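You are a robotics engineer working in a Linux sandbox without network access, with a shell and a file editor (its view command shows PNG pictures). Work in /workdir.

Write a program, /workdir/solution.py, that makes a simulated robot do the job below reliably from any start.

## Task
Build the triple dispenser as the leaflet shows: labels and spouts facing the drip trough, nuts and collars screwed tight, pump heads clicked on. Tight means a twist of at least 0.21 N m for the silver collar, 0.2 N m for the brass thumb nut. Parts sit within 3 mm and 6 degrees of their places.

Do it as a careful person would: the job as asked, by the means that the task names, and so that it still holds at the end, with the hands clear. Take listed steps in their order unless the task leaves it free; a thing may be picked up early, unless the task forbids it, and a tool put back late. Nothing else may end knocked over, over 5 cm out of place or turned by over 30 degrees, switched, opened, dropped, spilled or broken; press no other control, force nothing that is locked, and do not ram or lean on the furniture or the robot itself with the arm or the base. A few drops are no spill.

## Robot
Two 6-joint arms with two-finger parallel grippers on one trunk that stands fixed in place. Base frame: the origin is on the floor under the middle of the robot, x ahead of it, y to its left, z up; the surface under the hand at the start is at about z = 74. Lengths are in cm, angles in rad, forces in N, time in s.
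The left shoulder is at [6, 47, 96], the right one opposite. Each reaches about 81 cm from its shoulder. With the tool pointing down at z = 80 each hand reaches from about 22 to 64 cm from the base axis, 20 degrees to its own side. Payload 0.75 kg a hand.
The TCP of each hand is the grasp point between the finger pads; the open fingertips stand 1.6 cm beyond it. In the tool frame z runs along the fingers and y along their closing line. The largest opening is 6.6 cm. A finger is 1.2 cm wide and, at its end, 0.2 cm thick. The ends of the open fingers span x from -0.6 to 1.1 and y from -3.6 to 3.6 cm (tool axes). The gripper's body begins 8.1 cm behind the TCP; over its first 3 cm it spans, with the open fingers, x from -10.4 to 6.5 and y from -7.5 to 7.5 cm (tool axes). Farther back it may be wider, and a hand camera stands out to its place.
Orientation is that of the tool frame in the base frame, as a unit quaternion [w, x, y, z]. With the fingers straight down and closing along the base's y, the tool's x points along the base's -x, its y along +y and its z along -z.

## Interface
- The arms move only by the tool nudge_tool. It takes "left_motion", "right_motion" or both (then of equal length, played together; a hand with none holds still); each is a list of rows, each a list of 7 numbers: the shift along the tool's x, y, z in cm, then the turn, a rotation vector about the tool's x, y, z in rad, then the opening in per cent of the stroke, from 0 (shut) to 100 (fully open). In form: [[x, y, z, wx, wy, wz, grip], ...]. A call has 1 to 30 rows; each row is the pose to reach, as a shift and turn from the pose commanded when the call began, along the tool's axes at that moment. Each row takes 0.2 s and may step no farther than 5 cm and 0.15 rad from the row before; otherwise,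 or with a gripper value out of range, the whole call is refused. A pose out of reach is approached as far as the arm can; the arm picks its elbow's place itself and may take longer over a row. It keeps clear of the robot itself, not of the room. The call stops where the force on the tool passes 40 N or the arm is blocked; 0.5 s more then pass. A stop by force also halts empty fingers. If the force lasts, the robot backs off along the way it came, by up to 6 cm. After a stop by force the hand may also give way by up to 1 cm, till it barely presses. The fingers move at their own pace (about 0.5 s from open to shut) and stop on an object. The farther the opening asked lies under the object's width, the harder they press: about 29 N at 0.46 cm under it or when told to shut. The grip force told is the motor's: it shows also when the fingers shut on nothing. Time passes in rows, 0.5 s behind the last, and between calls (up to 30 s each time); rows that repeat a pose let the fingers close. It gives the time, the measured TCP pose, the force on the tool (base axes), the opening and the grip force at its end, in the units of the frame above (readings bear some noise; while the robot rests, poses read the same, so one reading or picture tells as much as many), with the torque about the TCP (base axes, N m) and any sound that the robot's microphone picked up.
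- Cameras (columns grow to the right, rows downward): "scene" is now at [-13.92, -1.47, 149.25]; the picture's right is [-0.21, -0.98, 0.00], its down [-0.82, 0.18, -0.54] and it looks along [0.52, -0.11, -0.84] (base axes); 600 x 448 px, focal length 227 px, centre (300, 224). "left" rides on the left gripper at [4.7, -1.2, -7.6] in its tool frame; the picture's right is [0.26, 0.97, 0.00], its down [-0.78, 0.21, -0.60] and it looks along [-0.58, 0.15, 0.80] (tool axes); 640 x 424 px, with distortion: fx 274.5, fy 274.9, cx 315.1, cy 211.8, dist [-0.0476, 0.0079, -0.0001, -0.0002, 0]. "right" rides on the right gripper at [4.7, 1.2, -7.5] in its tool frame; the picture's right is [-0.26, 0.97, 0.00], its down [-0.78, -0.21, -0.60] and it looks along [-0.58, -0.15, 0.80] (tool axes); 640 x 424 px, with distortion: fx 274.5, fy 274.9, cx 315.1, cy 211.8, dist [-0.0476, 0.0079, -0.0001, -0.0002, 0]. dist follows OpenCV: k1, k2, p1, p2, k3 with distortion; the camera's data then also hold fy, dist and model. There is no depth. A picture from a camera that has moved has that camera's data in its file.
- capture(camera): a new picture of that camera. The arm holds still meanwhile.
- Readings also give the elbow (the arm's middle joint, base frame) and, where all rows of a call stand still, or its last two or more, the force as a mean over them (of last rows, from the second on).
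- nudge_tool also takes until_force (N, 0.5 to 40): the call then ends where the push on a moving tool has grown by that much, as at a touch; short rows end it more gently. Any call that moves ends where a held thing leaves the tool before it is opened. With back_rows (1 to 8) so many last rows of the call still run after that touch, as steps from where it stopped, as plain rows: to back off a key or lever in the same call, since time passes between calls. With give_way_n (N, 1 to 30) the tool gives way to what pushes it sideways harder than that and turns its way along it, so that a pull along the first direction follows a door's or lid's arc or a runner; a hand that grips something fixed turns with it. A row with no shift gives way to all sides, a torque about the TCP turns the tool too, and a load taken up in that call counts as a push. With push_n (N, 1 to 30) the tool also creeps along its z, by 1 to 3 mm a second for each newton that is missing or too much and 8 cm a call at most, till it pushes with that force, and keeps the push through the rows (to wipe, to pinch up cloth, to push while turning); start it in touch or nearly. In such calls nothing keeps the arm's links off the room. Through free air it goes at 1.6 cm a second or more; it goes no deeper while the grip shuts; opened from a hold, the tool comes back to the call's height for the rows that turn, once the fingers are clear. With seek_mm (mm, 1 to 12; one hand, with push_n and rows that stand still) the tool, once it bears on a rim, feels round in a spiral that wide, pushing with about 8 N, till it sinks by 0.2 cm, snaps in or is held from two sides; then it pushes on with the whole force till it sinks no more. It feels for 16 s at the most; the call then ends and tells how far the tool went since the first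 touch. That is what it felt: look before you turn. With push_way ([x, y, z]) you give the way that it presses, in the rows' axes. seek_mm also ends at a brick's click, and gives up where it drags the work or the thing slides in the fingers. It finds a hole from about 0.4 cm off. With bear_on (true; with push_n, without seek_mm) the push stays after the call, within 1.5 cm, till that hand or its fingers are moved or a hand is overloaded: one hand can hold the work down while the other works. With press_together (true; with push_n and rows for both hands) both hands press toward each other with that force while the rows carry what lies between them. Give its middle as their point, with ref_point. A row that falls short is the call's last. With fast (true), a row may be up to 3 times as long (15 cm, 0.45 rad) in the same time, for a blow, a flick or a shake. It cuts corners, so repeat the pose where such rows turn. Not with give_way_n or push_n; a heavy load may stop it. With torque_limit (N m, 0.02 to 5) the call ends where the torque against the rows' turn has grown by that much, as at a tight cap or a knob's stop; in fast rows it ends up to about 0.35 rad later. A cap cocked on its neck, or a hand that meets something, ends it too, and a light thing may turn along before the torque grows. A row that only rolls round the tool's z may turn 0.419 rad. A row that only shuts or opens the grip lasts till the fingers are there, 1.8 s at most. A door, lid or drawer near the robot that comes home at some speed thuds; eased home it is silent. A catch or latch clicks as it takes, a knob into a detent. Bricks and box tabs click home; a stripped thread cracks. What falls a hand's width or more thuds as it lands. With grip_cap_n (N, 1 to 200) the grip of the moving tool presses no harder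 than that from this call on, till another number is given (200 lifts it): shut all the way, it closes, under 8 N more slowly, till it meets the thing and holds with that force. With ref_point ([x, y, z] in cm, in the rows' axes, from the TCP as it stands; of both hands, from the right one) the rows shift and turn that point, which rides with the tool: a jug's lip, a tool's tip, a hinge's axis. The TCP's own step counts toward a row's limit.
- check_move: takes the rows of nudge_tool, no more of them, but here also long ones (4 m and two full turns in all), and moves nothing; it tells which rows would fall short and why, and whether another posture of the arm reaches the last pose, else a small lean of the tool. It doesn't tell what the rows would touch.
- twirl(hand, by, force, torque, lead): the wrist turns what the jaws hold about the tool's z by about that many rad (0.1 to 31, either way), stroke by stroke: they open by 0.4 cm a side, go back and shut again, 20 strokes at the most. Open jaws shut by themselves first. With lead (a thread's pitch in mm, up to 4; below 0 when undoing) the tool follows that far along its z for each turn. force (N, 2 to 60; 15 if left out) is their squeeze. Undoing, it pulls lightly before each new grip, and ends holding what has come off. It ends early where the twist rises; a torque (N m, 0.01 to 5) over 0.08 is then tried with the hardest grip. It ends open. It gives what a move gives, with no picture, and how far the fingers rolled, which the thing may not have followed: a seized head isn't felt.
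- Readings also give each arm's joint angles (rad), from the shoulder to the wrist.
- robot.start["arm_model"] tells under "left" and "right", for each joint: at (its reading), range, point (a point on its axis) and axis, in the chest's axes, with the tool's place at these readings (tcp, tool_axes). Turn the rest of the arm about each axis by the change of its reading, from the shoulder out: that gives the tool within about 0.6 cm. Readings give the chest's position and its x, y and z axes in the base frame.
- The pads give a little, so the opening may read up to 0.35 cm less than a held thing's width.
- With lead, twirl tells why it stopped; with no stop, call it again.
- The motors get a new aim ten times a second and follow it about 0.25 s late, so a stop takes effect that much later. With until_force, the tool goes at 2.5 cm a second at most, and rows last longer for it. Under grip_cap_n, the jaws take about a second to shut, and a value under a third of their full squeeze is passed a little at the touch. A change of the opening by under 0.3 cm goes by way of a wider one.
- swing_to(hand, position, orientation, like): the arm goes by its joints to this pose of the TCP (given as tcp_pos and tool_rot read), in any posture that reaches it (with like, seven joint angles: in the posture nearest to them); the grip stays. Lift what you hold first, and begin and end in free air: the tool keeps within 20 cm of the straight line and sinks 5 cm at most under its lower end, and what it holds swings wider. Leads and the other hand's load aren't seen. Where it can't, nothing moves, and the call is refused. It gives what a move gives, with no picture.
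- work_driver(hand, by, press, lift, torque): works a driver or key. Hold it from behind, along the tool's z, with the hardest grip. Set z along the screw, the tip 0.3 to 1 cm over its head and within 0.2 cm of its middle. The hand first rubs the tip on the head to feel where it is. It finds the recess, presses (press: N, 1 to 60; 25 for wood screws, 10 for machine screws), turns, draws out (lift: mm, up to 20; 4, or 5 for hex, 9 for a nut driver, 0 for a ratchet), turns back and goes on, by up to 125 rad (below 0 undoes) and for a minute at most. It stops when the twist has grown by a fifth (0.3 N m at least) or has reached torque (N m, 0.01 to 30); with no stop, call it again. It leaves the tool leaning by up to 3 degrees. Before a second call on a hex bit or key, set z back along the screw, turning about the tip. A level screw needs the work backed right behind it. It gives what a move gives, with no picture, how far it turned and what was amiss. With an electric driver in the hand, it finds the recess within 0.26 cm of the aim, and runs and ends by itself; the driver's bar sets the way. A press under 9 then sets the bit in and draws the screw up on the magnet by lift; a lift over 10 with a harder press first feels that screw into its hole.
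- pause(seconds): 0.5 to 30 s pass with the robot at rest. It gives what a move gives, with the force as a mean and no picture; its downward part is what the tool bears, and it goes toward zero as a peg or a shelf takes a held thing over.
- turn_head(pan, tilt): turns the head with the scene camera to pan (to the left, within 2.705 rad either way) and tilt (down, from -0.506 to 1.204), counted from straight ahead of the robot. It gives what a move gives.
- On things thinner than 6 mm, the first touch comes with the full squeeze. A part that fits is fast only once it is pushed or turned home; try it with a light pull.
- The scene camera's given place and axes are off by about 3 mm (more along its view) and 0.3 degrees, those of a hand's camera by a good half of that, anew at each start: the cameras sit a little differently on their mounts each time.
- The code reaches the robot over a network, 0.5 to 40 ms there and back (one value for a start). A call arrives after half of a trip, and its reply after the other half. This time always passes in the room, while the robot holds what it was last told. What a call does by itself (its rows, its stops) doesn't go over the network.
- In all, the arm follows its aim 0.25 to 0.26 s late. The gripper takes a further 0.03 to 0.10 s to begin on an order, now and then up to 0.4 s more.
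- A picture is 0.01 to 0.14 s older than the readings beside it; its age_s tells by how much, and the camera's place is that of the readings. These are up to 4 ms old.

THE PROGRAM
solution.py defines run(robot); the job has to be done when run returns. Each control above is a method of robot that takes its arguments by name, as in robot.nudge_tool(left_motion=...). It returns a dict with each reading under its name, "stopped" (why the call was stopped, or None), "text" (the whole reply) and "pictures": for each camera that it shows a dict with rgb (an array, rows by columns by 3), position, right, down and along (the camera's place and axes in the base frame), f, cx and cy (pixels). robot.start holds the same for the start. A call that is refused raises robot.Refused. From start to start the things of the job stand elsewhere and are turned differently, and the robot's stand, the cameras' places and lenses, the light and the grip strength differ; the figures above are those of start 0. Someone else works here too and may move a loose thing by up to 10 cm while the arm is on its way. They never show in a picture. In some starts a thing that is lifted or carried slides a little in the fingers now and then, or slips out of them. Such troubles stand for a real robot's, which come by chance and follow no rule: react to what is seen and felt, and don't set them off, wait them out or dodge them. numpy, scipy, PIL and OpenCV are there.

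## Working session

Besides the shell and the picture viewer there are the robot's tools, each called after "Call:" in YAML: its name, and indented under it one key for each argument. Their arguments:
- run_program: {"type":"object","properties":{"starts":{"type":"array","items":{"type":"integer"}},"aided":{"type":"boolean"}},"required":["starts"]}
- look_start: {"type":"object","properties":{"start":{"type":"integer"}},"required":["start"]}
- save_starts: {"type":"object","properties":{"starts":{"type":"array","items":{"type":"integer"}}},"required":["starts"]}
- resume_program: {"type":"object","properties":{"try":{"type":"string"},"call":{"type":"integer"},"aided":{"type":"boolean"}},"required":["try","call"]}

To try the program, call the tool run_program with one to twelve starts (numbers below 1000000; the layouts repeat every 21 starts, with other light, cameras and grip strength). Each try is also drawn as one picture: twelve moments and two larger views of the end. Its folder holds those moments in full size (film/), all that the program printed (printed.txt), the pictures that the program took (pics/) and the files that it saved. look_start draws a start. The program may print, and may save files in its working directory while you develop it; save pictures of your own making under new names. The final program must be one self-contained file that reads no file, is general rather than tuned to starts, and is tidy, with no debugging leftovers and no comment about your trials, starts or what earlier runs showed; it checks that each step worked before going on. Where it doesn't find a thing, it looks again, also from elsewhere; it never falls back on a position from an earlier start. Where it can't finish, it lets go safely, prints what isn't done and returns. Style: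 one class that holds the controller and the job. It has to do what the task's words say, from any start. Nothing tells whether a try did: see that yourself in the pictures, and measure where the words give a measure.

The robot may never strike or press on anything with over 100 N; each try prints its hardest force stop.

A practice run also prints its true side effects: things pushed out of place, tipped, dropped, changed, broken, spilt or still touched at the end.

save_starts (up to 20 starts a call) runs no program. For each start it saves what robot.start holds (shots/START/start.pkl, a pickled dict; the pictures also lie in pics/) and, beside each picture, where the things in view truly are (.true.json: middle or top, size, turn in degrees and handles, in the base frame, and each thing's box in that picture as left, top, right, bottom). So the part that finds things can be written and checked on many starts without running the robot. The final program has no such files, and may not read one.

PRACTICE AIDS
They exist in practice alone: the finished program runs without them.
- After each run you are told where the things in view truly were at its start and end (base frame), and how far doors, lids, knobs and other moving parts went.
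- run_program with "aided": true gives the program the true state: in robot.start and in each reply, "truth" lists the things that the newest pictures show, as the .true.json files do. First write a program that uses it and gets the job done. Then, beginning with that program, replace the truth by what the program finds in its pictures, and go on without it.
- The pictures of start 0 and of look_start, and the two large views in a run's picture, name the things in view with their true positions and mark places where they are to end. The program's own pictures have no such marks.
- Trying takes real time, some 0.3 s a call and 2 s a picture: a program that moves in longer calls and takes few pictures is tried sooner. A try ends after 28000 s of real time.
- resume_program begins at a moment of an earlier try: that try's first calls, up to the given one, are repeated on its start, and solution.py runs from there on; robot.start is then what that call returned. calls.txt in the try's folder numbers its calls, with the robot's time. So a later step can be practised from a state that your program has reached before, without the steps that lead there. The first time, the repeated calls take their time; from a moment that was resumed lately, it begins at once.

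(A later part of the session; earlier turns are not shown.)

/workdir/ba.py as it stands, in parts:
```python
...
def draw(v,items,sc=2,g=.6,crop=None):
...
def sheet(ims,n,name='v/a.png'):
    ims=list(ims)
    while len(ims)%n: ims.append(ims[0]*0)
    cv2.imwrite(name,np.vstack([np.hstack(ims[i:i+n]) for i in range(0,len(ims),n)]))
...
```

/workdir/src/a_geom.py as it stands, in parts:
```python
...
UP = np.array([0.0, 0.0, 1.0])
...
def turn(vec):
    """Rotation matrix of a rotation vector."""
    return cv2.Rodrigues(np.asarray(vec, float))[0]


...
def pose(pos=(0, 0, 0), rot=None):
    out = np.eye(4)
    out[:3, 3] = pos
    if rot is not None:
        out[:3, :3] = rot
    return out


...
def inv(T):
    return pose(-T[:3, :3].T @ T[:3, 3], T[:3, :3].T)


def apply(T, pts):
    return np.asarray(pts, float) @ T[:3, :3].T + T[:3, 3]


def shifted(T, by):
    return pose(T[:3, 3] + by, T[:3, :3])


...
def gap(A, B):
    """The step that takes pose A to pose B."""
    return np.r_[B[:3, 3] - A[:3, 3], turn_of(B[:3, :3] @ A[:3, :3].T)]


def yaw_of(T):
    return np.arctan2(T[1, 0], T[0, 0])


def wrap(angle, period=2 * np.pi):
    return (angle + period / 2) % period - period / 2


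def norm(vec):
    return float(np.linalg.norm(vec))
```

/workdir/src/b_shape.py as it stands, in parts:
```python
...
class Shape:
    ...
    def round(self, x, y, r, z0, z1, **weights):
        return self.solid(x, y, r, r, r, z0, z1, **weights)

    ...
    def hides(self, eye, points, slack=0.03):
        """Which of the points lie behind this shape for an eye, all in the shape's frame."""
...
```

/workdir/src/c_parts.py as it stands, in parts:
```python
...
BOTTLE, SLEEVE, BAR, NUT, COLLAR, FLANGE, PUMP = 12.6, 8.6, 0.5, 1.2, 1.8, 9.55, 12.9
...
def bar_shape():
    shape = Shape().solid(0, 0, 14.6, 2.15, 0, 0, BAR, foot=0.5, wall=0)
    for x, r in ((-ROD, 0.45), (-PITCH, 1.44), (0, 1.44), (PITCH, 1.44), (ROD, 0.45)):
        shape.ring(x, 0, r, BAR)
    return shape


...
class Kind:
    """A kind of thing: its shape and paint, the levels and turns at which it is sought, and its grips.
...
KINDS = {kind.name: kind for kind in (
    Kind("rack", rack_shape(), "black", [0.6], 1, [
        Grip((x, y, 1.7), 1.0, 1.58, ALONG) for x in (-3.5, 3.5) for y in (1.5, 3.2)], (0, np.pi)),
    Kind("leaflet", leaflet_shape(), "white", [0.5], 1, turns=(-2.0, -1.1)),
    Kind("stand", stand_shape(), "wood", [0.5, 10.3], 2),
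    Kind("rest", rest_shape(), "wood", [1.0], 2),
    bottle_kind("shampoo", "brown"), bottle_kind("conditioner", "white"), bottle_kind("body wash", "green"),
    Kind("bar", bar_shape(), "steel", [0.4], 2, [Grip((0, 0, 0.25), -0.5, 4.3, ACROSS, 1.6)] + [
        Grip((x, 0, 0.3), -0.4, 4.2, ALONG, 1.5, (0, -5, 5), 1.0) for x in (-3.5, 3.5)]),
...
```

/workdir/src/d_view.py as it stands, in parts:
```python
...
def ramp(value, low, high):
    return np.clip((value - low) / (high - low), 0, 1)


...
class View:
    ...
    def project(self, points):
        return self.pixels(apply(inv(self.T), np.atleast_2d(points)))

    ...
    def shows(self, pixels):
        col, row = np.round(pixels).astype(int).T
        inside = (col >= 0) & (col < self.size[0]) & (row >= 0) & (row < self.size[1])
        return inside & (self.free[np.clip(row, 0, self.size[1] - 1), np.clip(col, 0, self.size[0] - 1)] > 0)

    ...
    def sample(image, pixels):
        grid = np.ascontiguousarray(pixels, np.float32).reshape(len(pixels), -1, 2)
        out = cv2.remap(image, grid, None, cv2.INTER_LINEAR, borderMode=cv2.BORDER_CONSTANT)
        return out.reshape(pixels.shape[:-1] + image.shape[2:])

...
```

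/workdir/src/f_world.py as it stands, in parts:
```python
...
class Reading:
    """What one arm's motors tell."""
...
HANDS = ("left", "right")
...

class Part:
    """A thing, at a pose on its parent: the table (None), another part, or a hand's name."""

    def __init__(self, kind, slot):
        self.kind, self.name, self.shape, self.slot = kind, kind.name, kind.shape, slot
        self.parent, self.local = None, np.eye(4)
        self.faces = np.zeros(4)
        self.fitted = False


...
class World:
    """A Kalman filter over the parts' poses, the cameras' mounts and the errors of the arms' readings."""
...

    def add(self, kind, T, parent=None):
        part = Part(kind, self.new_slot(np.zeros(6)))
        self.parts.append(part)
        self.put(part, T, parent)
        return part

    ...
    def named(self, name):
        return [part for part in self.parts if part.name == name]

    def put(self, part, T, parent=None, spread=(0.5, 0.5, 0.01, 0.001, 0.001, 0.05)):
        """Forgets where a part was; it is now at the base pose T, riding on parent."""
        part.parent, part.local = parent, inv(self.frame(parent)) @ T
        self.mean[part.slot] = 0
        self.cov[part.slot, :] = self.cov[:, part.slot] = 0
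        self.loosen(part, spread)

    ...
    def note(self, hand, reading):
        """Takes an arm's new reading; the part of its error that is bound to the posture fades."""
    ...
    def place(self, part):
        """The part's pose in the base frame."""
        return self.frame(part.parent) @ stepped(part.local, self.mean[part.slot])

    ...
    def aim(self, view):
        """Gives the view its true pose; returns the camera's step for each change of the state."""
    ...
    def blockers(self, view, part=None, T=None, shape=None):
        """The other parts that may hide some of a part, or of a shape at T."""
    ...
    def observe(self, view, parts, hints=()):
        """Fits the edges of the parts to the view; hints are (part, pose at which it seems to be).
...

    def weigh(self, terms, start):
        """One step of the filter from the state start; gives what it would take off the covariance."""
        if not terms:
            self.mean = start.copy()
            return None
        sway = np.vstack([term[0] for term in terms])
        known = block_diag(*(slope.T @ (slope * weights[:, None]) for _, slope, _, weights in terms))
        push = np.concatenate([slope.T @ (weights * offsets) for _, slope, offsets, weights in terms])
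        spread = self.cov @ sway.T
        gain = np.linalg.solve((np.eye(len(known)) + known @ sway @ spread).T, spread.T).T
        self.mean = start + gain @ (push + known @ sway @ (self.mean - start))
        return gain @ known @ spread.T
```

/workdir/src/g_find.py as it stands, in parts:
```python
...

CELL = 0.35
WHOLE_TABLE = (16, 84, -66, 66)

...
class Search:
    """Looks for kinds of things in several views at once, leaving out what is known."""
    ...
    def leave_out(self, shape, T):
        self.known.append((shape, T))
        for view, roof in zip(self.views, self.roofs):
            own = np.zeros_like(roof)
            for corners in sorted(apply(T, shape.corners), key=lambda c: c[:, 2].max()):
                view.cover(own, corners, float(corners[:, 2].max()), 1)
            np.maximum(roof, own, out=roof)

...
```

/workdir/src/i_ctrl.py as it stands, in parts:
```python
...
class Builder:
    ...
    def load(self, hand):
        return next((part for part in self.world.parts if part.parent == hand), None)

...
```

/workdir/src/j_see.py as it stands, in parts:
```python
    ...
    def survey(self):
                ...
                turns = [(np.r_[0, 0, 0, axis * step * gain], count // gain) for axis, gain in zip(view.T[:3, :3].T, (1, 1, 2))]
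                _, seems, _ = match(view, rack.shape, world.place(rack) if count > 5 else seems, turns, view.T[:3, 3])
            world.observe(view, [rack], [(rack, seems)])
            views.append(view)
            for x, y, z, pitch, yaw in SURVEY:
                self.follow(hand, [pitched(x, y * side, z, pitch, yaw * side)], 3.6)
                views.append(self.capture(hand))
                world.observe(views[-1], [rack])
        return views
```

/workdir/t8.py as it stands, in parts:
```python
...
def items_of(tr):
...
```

Call:
run_program:
  starts: [14,10,3,15]
  aided: true

```text
start 14: the program ran to its end; ended at 114 s after 91 calls; force stops 0; side effects: none; picture: runs/009_start14/film.png
truly, at the start (base frame, cm): dispenser rack middle [47.4, -5.5, 80.2], turned -92.0 degrees; shampoo bottle middle [36.2, 34.0, 80.3], turned -114.0 degrees; white pump middle [69.9, -22.6, 81.5], turned 81.0 degrees; conditioner bottle middle [59.7, 20.1, 80.3], turned 25.0 degrees; white pump middle [69.0, -28.0, 81.5], turned 81.0 degrees; body wash bottle middle [45.9, 16.6, 80.3], turned 162.0 degrees; white pump middle [68.2, -33.5, 81.5], turned 81.0 degrees; spacer sleeve middle [48.4, 25.2, 78.3], turned 83.0 degrees; spacer sleeve middle [47.1, 39.4, 78.3], turned 81.0 degrees; lock bar middle [59.4, -2.2, 75.6], turned -87.0 degrees; drip trough middle [31.2, 4.8, 75.3], turned -77.0 degrees; drip grid middle [26.3, -31.9, 75.7], turned -92.0 degrees; silver collar middle [30.8, -12.4, 74.9], turned 53.0 degrees; black pump head middle [37.1, -36.6, 75.0], turned 151.0 degrees; silver collar middle [56.7, -26.7, 74.9], turned 3.0 degrees; black pump head middle [34.4, -23.7, 75.0], turned 25.0 degrees
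truly, at the end (base frame, cm): dispenser rack middle [47.4, -5.5, 80.2], turned -92.0 degrees; shampoo bottle middle [36.2, 34.0, 80.3], turned -114.0 degrees; white pump middle [69.9, -22.6, 81.5], turned 81.0 degrees; conditioner bottle middle [59.7, 20.1, 80.3], turned 25.0 degrees; white pump middle [69.0, -28.0, 81.5], turned 81.0 degrees; body wash bottle middle [45.9, 16.6, 80.3], turned 162.0 degrees; white pump middle [68.2, -33.5, 81.5], turned 81.0 degrees; spacer sleeve middle [48.4, 25.2, 78.3], turned 83.0 degrees; spacer sleeve middle [47.1, 39.4, 78.3], turned 81.0 degrees; lock bar middle [59.4, -2.2, 75.6], turned -87.0 degrees; drip trough middle [31.2, 4.8, 75.3], turned -77.0 degrees; drip grid middle [26.3, -31.9, 75.7], turned -92.0 degrees; silver collar middle [30.8, -12.4, 74.9], turned 53.0 degrees; black pump head middle [37.1, -36.6, 75.0], turned 151.0 degrees; silver collar middle [56.7, -26.7, 74.9], turned 3.0 degrees; black pump head middle [34.4, -23.7, 75.0], turned 25.0 degrees
50 4
l [[.09,-.01,-.03],[-.07,.0,.14],[.03,.02,.09],1.9,[.02,.18,-.22],[-.01,.07,.02],[.05,.03,-.08]]
l [[.02,-.07,-.01],[.04,.03,.38],[.04,.03,.38],1.1,[.04,.04,.33],[.07,.1,-.13],[.08,.09,-.03]]
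l [[-.04,-.06,-.14],[-.08,.02,-.21],[-.01,.02,-.37],5.6,[-.05,.02,-.06],[-.03,.02,-.07],[.01,-.05,.03]]
r [[-.0,.04,.09],[-.1,.04,-.27],[.0,-.03,-.34],3.3,[-.0,.07,-.08],[-.05,.0,-.07],[-.04,.0,-.12]]
r [[.0,.03,.09],[.09,-.23,.02],[.02,.02,-.19],2.0,[.07,.07,.15],[-.04,.02,-.11],[.02,.03,-.03]]
r [[-.05,-.09,-.19],[.01,.08,-.02],[-.01,.02,-.27],4.8,[.02,.04,.01],[-.01,.02,.03],[-.0,.05,.06]]

start 10: the program ran to its end; ended at 115 s after 95 calls; force stops 0; side effects: none; picture: runs/009_start10/film.png
truly, at the start (base frame, cm): dispenser rack middle [47.2, -5.2, 80.2], turned 95.0 degrees; shampoo bottle middle [32.3, 8.2, 80.3], turned -169.0 degrees; white pump middle [57.5, -33.6, 81.5], turned 87.0 degrees; conditioner bottle middle [46.9, 38.6, 80.3], turned 30.0 degrees; white pump middle [57.3, -39.1, 81.5], turned 87.0 degrees; body wash bottle middle [51.4, 16.7, 80.3], turned 114.0 degrees; white pump middle [57.0, -44.6, 81.5], turned 87.0 degrees; spacer sleeve middle [46.3, 30.2, 78.3], turned 118.0 degrees; spacer sleeve middle [37.5, 38.3, 78.3], turned 128.0 degrees; lock bar middle [63.7, -2.3, 75.6], turned -85.0 degrees; drip trough middle [32.6, -8.1, 75.3], turned -87.0 degrees; drip grid middle [31.9, -39.8, 75.7], turned 109.0 degrees; silver collar middle [42.5, -31.4, 74.9], turned 172.0 degrees; black pump head middle [72.2, -28.1, 75.0], turned -98.0 degrees; silver collar middle [26.9, -5.4, 74.9], turned 176.0 degrees; black pump head middle [30.2, -24.0, 75.0], turned 137.0 degrees
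truly, at the end (base frame, cm): dispenser rack middle [47.2, -5.2, 80.2], turned 95.0 degrees; shampoo bottle middle [32.3, 8.2, 80.3], turned -169.0 degrees; white pump middle [57.5, -33.6, 81.5], turned 87.0 degrees; conditioner bottle middle [46.9, 38.6, 80.3], turned 30.0 degrees; white pump middle [57.3, -39.1, 81.5], turned 87.0 degrees; body wash bottle middle [51.4, 16.7, 80.3], turned 114.0 degrees; white pump middle [57.0, -44.6, 81.5], turned 87.0 degrees; spacer sleeve middle [46.3, 30.2, 78.3], turned 118.0 degrees; spacer sleeve middle [37.5, 38.3, 78.3], turned 128.0 degrees; lock bar middle [63.7, -2.3, 75.6], turned -85.0 degrees; drip trough middle [32.6, -8.1, 75.3], turned -87.0 degrees; drip grid middle [31.9, -39.8, 75.7], turned 109.0 degrees; silver collar middle [42.5, -31.4, 74.9], turned 172.0 degrees; black pump head middle [72.2, -28.1, 75.0], turned -98.0 degrees; silver collar middle [26.9, -5.4, 74.9], turned 176.0 degrees; black pump head middle [30.2, -24.0, 75.0], turned 137.0 degrees
48 4
l [[-.13,-.02,.06],[-.13,-.08,.06],[.04,.02,.01],2.4,[.1,-.08,.39],[.14,.03,-.13],[.06,.13,-.13]]
l [[.0,.05,.1],[.07,.11,.19],[.04,.0,.21],1.7,[-.09,-.05,.03],[.01,.07,.01],[-.02,-.02,.03]]
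l [[.1,.0,.12],[-.11,-.02,-.08],[-.02,.03,-.22],2.4,[.03,-.03,-.03],[-.03,.05,.01],[.02,-.01,-.01]]
r [[.06,.08,-.02],[-.05,.01,-.01],[.03,-.03,.02],3.2,[.05,.02,.24],[-.02,-.06,-.02],[-.0,-.02,.08]]
r [[-.05,-.19,.0],[.07,-.06,-.12],[.1,.14,-.57],5.3,[.07,.1,.05],[.05,-.06,.14],[.01,-.07,-.28]]
r [[.19,.07,.07],[-.08,-.09,-.14],[-.01,.08,-.52],5.5,[-.06,-.02,-.1],[-.0,.04,-.12],[-.01,-.04,.02]]

start 3: the program ran to its end; ended at 114 s after 93 calls; force stops 0; side effects: none; picture: runs/009_start3/film.png
truly, at the start (base frame, cm): dispenser rack middle [46.4, -12.6, 80.2], turned 83.0 degrees; shampoo bottle middle [32.6, 2.9, 80.3], turned -49.0 degrees; white pump middle [50.9, -39.1, 81.5], turned 98.0 degrees; conditioner bottle middle [29.8, 23.8, 80.3], turned -154.0 degrees; white pump middle [51.7, -44.6, 81.5], turned 98.0 degrees; body wash bottle middle [56.2, 9.2, 80.3], turned 123.0 degrees; white pump middle [52.5, -50.0, 81.5], turned 98.0 degrees; spacer sleeve middle [38.3, 11.1, 78.3], turned 61.0 degrees; spacer sleeve middle [41.8, 29.6, 78.3], turned 53.0 degrees; lock bar middle [61.2, -12.8, 75.6], turned -90.0 degrees; drip trough middle [31.2, -21.0, 75.3], turned -70.0 degrees; drip grid middle [27.7, -46.5, 75.7], turned -94.0 degrees; silver collar middle [61.5, -33.0, 74.9], turned -95.0 degrees; black pump head middle [37.6, -36.6, 75.0], turned 34.0 degrees; silver collar middle [34.4, -44.7, 74.9], turned -79.0 degrees; black pump head middle [35.7, -55.0, 75.0], turned 151.0 degrees
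truly, at the end (base frame, cm): dispenser rack middle [46.4, -12.6, 80.2], turned 83.0 degrees; shampoo bottle middle [32.6, 2.9, 80.3], turned -49.0 degrees; white pump middle [50.9, -39.1, 81.5], turned 98.0 degrees; conditioner bottle middle [29.8, 23.8, 80.3], turned -154.0 degrees; white pump middle [51.7, -44.6, 81.5], turned 98.0 degrees; body wash bottle middle [56.2, 9.2, 80.3], turned 123.0 degrees; white pump middle [52.5, -50.0, 81.5], turned 98.0 degrees; spacer sleeve middle [38.3, 11.1, 78.3], turned 61.0 degrees; spacer sleeve middle [41.8, 29.6, 78.3], turned 53.0 degrees; lock bar middle [61.2, -12.8, 75.6], turned -90.0 degrees; drip trough middle [31.2, -21.0, 75.3], turned -70.0 degrees; drip grid middle [27.7, -46.5, 75.7], turned -94.0 degrees; silver collar middle [61.5, -33.0, 74.9], turned -95.0 degrees; black pump head middle [37.6, -36.6, 75.0], turned 34.0 degrees; silver collar middle [34.4, -44.7, 74.9], turned -79.0 degrees; black pump head middle [35.7, -55.0, 75.0], turned 151.0 degrees
50 4
l [[-.04,.0,.05],[.1,.18,-.02],[.03,.01,.06],3.9,[.09,-.14,.15],[.07,-.11,-.04],[-.0,-.02,-.06]]
l [[.14,.08,-.08],[-.06,.01,-.06],[.02,.04,-.05],2.5,[.03,.07,.07],[-.04,-.05,-.02],[.11,.07,.09]]
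l [[-.14,.13,-.17],[-.02,-.17,.04],[-.07,.05,-.16],5.3,[.07,-.06,.02],[.03,-.03,.03],[.0,-.0,.07]]
r [[.29,-.05,-.09],[.13,.01,-.06],[.02,.01,.02],3.4,[.03,-.01,-.09],[.03,-.04,.11],[-.04,-.11,-.02]]
r [[-.15,-.2,-.09],[.02,-.07,-.1],[-.0,.01,-.15],1.7,[-.11,.01,-.08],[-.02,.02,.08],[.07,.06,-.01]]
r [[-.08,-.24,-.03],[.05,.19,.12],[.04,.03,-.09],2.4,[.09,-.07,-.03],[-.14,.1,.05],[.02,-.03,-.01]]

start 15: the program ran to its end; ended at 116 s after 95 calls; force stops 0; side effects: none; picture: runs/009_start15/film.png
truly, at the start (base frame, cm): dispenser rack middle [48.3, 0.9, 80.2], turned -94.0 degrees; shampoo bottle middle [70.7, 27.5, 80.3], turned 5.0 degrees; white pump middle [68.8, -18.7, 81.5], turned 81.0 degrees; conditioner bottle middle [33.1, 19.5, 80.3], turned 86.0 degrees; white pump middle [68.0, -24.1, 81.5], turned 81.0 degrees; body wash bottle middle [60.6, 28.0, 80.3], turned -175.0 degrees; white pump middle [67.2, -29.6, 81.5], turned 81.0 degrees; spacer sleeve middle [44.8, 36.6, 78.3], turned 123.0 degrees; spacer sleeve middle [45.9, 30.5, 78.3], turned 99.0 degrees; lock bar middle [61.8, 3.5, 75.6], turned -94.0 degrees; drip trough middle [34.5, -2.8, 75.3], turned -88.0 degrees; drip grid middle [34.4, -25.8, 75.7], turned 92.0 degrees; silver collar middle [59.7, -21.3, 74.9], turned 85.0 degrees; black pump head middle [61.9, -49.8, 75.0], turned -7.0 degrees; silver collar middle [47.8, -34.1, 74.9], turned 145.0 degrees; black pump head middle [46.5, -22.4, 75.0], turned -163.0 degrees
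truly, at the end (base frame, cm): dispenser rack middle [48.3, 0.9, 80.2], turned -94.0 degrees; shampoo bottle middle [70.7, 27.5, 80.3], turned 5.0 degrees; white pump middle [68.8, -18.7, 81.5], turned 81.0 degrees; conditioner bottle middle [33.1, 19.5, 80.3], turned 86.0 degrees; white pump middle [68.0, -24.1, 81.5], turned 81.0 degrees; body wash bottle middle [60.6, 28.0, 80.3], turned -175.0 degrees; white pump middle [67.2, -29.6, 81.5], turned 81.0 degrees; spacer sleeve middle [44.8, 36.6, 78.3], turned 123.0 degrees; spacer sleeve middle [45.9, 30.5, 78.3], turned 99.0 degrees; lock bar middle [61.8, 3.5, 75.6], turned -94.0 degrees; drip trough middle [34.5, -2.8, 75.3], turned -88.0 degrees; drip grid middle [34.4, -25.8, 75.7], turned 92.0 degrees; silver collar middle [59.7, -21.3, 74.9], turned 85.0 degrees; black pump head middle [61.9, -49.8, 75.0], turned -7.0 degrees; silver collar middle [47.8, -34.1, 74.9], turned 145.0 degrees; black pump head middle [46.5, -22.4, 75.0], turned -163.0 degrees
49 4
l [[.09,-.03,.1],[-.03,.06,.1],[-.03,-.15,.29],5.5,[-.06,-.08,-.02],[-.05,.02,-.11],[-.0,-.09,.17]]
l [[.07,.15,-.04],[.12,.13,.1],[-.0,-.01,-.29],4.8,[-.03,.1,-.04],[-.12,-.12,.16],[-.08,-.14,.04]]
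l [[.14,.16,-.1],[.08,-.04,-.11],[.03,.0,-.22],1.7,[.09,-.06,-.07],[-.13,.09,-.12],[-.06,-.05,.03]]
r [[-.04,-.12,.14],[-.03,.05,-.39],[-.02,-.05,-.64],5.4,[.1,.19,.12],[-.02,.1,.1],[.19,.0,.16]]
r [[-.05,-.09,-.11],[-.04,-.03,-.3],[-.04,-.03,-.3],1.0,[.02,.02,.02],[.07,.06,.1],[.02,-.01,-.15]]
r [[.08,-.1,.01],[-.05,-.02,-.11],[-.02,-.0,-.27],2.6,[.01,-.07,-.05],[-.02,-.06,-.1],[-.03,-.07,-.03]]
```

```bash
cd /workdir && python - <<'E'
s=open('src/j_see.py').read()
s=s.replace('''        return views
''','''        return views

    def take_stock(self, views):
        """Adds the things that the views show and that are still missing; tells whether all are known."""
        world = self.world
        for view in views:
            world.aim(view)
        search = Search(world, views)
        for name, count in STOCK.items():
            missing = count - len(world.named(name))
            for score, T, *_ in search.find(KINDS[name], missing)[:missing] if missing else ():
                if score < SURE:
                    break
                new = [world.add(KINDS[name], T)]
                if name == "stand":
                    new += [world.add(KINDS["pump"], T @ pose((5.5 * k, 0, 10.6 - FLANGE)), new[0], SEATED) for k in (-1, 0, 1)]
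                if name == "bar":
                    world.put(new[0], shifted(T, 1.4 * UP))
                    new.append(world.add(KINDS["rest"], T))
                for part in new:
                    search.leave_out(part.shape, world.place(part))
        for view in views:
            world.observe(view, world.parts)
        for view in views:
            world.read_labels(view)
        return all(len(world.named(name)) == count for name, count in STOCK.items())
''')
open('src/j_see.py','w').write(s)
s=open('src/f_world.py').read()
s=s.replace('''    def add(self, kind, T, parent=None):''','''    def add(self, kind, T, parent=None, spread=STANDING):''').replace("self.put(part, T, parent)\n","self.put(part, T, parent, spread)\n").replace("spread=(0.5, 0.5, 0.01, 0.001, 0.001, 0.05)","spread=STANDING")
s=s.replace('''

class Part:''','''STANDING = (0.5, 0.5, 0.01, 0.001, 0.001, 0.05)
SEATED = (0.08, 0.08, 0.03, 0.004, 0.004, 0.015)


class Part:''')
s=s.replace('''    def weigh(self''','''    def read_labels(self, view):
        """Gathers for each side of each bottle how much it looks like the label, from -1 to 1."""
        self.aim(view)
        across, up = (axis.ravel() for axis in np.meshgrid(np.linspace(-1.5, 1.5, 6), np.linspace(2.3, 6.4, 7)))
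        for part in self.parts:
            if part.name not in BOTTLES or part.fitted:
                continue
            for side in range(4):
                T = self.place(part) @ pose(rot=turn((0, 0, side * np.pi / 2)))
                points = apply(T, np.c_[across, np.full(across.size, -2.62), up])
                way = view.T[:3, 3] - points.mean(0)
                facing = -T[:3, 1] @ way / norm(way)
                shown = view.shows(view.project(points)) & (apply(inv(view.T), points)[:, 2] > 2)
                if facing < 0.2 or not shown.any():
                    continue
                for shape, at in self.blockers(view, part):
                    shown &= ~shape.hides(apply(inv(at), view.T[:3, 3]), apply(inv(at), points), -0.2)
                tint = view.sample(view.tint, view.project(points))[shown]
                if len(tint) > 8:
                    label = ramp(tint[:, 2], -0.6, -0.9) if part.kind.paint == "white" else ramp(np.abs(tint[:, 0]), 0.22, 0.12)
                    size = facing * shown.mean() * view.focal[0] / norm(way)
                    part.faces[side] += np.clip(3 * label.mean() - 1, -1, 1) * min(size / 2, 1)

    def weigh(self''')
open('src/f_world.py','w').write(s)
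s=open('src/c_parts.py').read()
s=s.replace('''Kind("bar", bar_shape(), "steel", [0.4], 2,''','''Kind("bar", bar_shape(), "steel", [1.8], 2,''')
s+='''BOTTLES = ("shampoo", "conditioner", "body wash")
STOCK = {"stand": 1, "shampoo": 1, "body wash": 1, "conditioner": 1, "trough": 1, "grid": 1, "bar": 1,
         "sleeve": 2, "nut": 2, "collar": 3, "head": 3}
'''
open('src/c_parts.py','w').write(s)
s=open('src/g_find.py').read()
s=s.replace("CELL = 0.35\n","CELL, SURE = 0.35, 0.08\n")
open('src/g_find.py','w').write(s)
s=open('src/j_see.py').read()
s=s.replace('''            for score, T, *_ in search.find(KINDS[name], missing)[:missing] if missing else ():''','''            rest = pose(1.4 * UP * (name == "bar"))
            for score, T, *_ in search.find(KINDS[name], missing, rest)[:missing] if missing else ():''')
s=s.replace('''                    world.put(new[0], shifted(T, 1.4 * UP))
                    new.append(world.add(KINDS["rest"], T))''','''                    new.append(world.add(KINDS["rest"], T @ inv(rest)))''')
open('src/j_see.py','w').write(s)
E
cat > t11.py <<'E'
import os;os.environ['OMP_NUM_THREADS']=os.environ['OPENBLAS_NUM_THREADS']='1'
from t8 import *
import time,types
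cv2.setNumThreads(1)
def rd(d):
    r=Reading.__new__(Reading);r.__dict__.update(d);return r
class Replay(Builder):
    def __init__(self,log,st):
        self.log=list(log);self.world=World();self.grip={}
        self.robot=types.SimpleNamespace(capture=lambda camera:dict(pictures=st['pictures']),turn_head=lambda **k:None)
        self.st=st
        for h in HANDS: self.world.note(h,Reading(h,st))
    def take(self,r): pass
    def anchor(self,h): pass
    def follow(self,*a): pass
    def travel(self,*a): pass
    def capture(self,c):
        l=self.log.pop(0);assert l['h']==c
        for h in HANDS: self.world.note(h,rd(l['rd'][h]))
        return self.world.view(l['pic'],c)
_find=Search.find
def survey(s,run):
    log=pickle.load(open(f'runs/{run}_start{s}/log.pkl','rb'));tr=items_of(log[0]['truth']);t=time.time()
    def err(k,T,full=False):
        c=[(norm(gap(T,X)[:2]),X) for n,X in tr if n==k]
        if not c: return '-'
        d,X=min(c,key=lambda a:a[0]);al=4 if k in BOTTLES and not full else KINDS[k].alike
        return '-' if d>4 and k in('head','collar') else f'{d:.2f}'+(f'/{np.degrees(wrap(yaw_of(T)-yaw_of(X),2*np.pi/al)):.0f}' if al else '')
    out=[]
    def find(self,kind,n=1,*a):
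        c=_find(self,kind,n,*a);out.append(kind.name[:5]+':'+' '.join(f'{a[0]:.2f}'+(f'[{err(kind.name,a[1])}]' if i<n else '') for i,a in enumerate(c[:n+1])));return c
    Search.find=find
    b=Replay(log,pickle.load(open(f'shots/{s}/start.pkl','rb')));views=b.survey();W=b.world;ok=b.take_stock(views)
    print(s,ok,*out,'\n  final',*[err(p.name,W.place(p)) for p in W.parts],f't {time.time()-t:.1f}')
    print('  labels',*[f"{p.faces.round(1)} {err(p.name,W.place(p)@pose(rot=turn((0,0,p.faces.argmax()*np.pi/2))),True)}" for p in W.parts if p.name in BOTTLES])
    return W,views
if __name__=='__main__':
    for s in map(int,sys.argv[2:]): W,views=survey(s,sys.argv[1])
    sheet([cv2.resize(draw(v,[(p.shape,W.place(p)) for p in W.parts],1,.8),None,fx=.75,fy=.75,interpolation=cv2.INTER_AREA) for v in views[1:13]],4)
E
(python t11.py 009 3 15 >v/o1 2>&1 &  python t11.py 009 10 14; wait; cat v/o1); python t11.py 009 14 >/dev/null
```

```text
10 True rack:0.41[0.68/-1] 0.06 leafl:0.33[-] 0.07 stand:0.28[-] 0.15 shamp:0.38[0.36/-4] 0.03 body :0.36[0.52/-2] condi:0.24[0.69/0] 0.03 troug:0.42[0.14/-1] 0.18 grid:0.31[0.46/-1] 0.14 bar:0.32[0.48/-0] 0.14 sleev:0.28[0.70] 0.18[0.43] 0.16 nut:0.55[-] 0.50[-] colla:0.33[0.16] 0.32[0.20] 0.25[-] 0.10 head:0.50[0.31/-2] 0.15[-] 0.14[-] 0.13 
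  final 0.25/-0 - - 0.40 0.36 0.36 0.22/-1 0.50/-1 0.59/0 0.11/-1 0.30/-0 0.35/-1 - 0.50 0.39 - - 0.13 0.24 - 0.08/-1 - - t 18.2
  labels [-1.   0.   0.8 -0.8] 0.22/-1 [ 0.9  0.  -1.7 -4.9] 0.50/-91 [ 0.   0.  -0.7 -4.8] 0.59/0
14 False rack:0.36[0.37/-1] 0.06 leafl:0.28[-] 0.08 stand:0.29[-] 0.18 shamp:0.26[0.45/-2] 0.11 body :0.34[0.57/1] 0.08 condi:0.05[55.85/-21] 0.03 troug:0.42[0.22/0] 0.23 grid:0.37[0.20/1] 0.18 bar:0.35[0.34/0] 0.12 sleev:0.22[0.33] 0.06[28.60] 0.03 nut:0.55[-] 0.42[-] colla:0.42[0.05] 0.34[-] 0.27[0.23] 0.09 head:0.50[0.15/1] 0.48[0.19/1] 0.46[-] 0.24 
  final 0.18/-0 - - 0.03 0.18 0.21 0.40/-0 0.30/-1 0.14/1 0.17/0 0.24/0 - 0.27 - - 0.11 - 0.19 0.15/0 0.06/0 - t 16.8
  labels [ 0.   0.   1.5 -2.8] 0.40/-0 [ 0.   1.7 -3.4 -0.8] 0.30/-1
3 True rack:0.44[0.19/-1] 0.05 leafl:0.38[-] 0.11 stand:0.18[-] 0.09 shamp:0.35[0.22/2] 0.04 body :0.26[0.36/-27] 0.03 condi:0.23[0.48/1] 0.04 troug:0.40[0.09/-1] 0.20 grid:0.23[0.50/-0] 0.20 bar:0.30[0.24/-1] 0.21 sleev:0.36[0.31] 0.27[0.46] 0.06 nut:0.48[-] 0.39[-] colla:0.31[0.54] 0.24[0.14] 0.14[-] 0.09 head:0.16[-] 0.15[-] 0.13[-] 0.06 
  final 0.12/-1 - - 0.34 0.28 0.10 0.21/-0 0.42/-1 0.34/0 0.21/-1 0.55/-0 0.16/-1 - 0.23 0.33 - - 0.32 0.20 - - - - t 18.2
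  labels [ 0.   0.  -1.5  1.7] 0.21/-0 [ 0.   0.  -3.2 -2. ] 0.42/-91 [-0.9  0.   0.7 -1.8] 0.34/0
15 True rack:0.39[0.32/2] 0.07 leafl:0.35[-] 0.12 stand:0.34[-] 0.23 shamp:0.25[0.22/-1] 0.04 body :0.36[0.08/-1] condi:0.09[0.92/1] 0.06 troug:0.44[0.32/0] 0.17 grid:0.33[0.35/-1] 0.14 bar:0.39[0.33/-1] 0.16 sleev:0.31[0.07] 0.24[0.28] 0.08 nut:0.50[-] 0.37[-] colla:0.39[0.43] 0.35[-] 0.26[0.45] 0.07 head:0.50[-] 0.50[0.37/1] 0.43[0.79/2] 0.15 
  final 0.24/-0 - - 0.19 0.19 0.29 0.48/2 0.42/-0 0.38/1 0.28/0 0.34/-0 0.29/-0 - 0.40 0.41 - - 0.34 - 0.31 - 0.30/1 0.37/0 t 17.2
  labels [ 0.   0.  -0.3 -3.5] 0.48/2 [ 0.7  0.   1.  -4.4] 0.42/-0 [-0.3  0.  -1.  -1.7] 0.38/1
```

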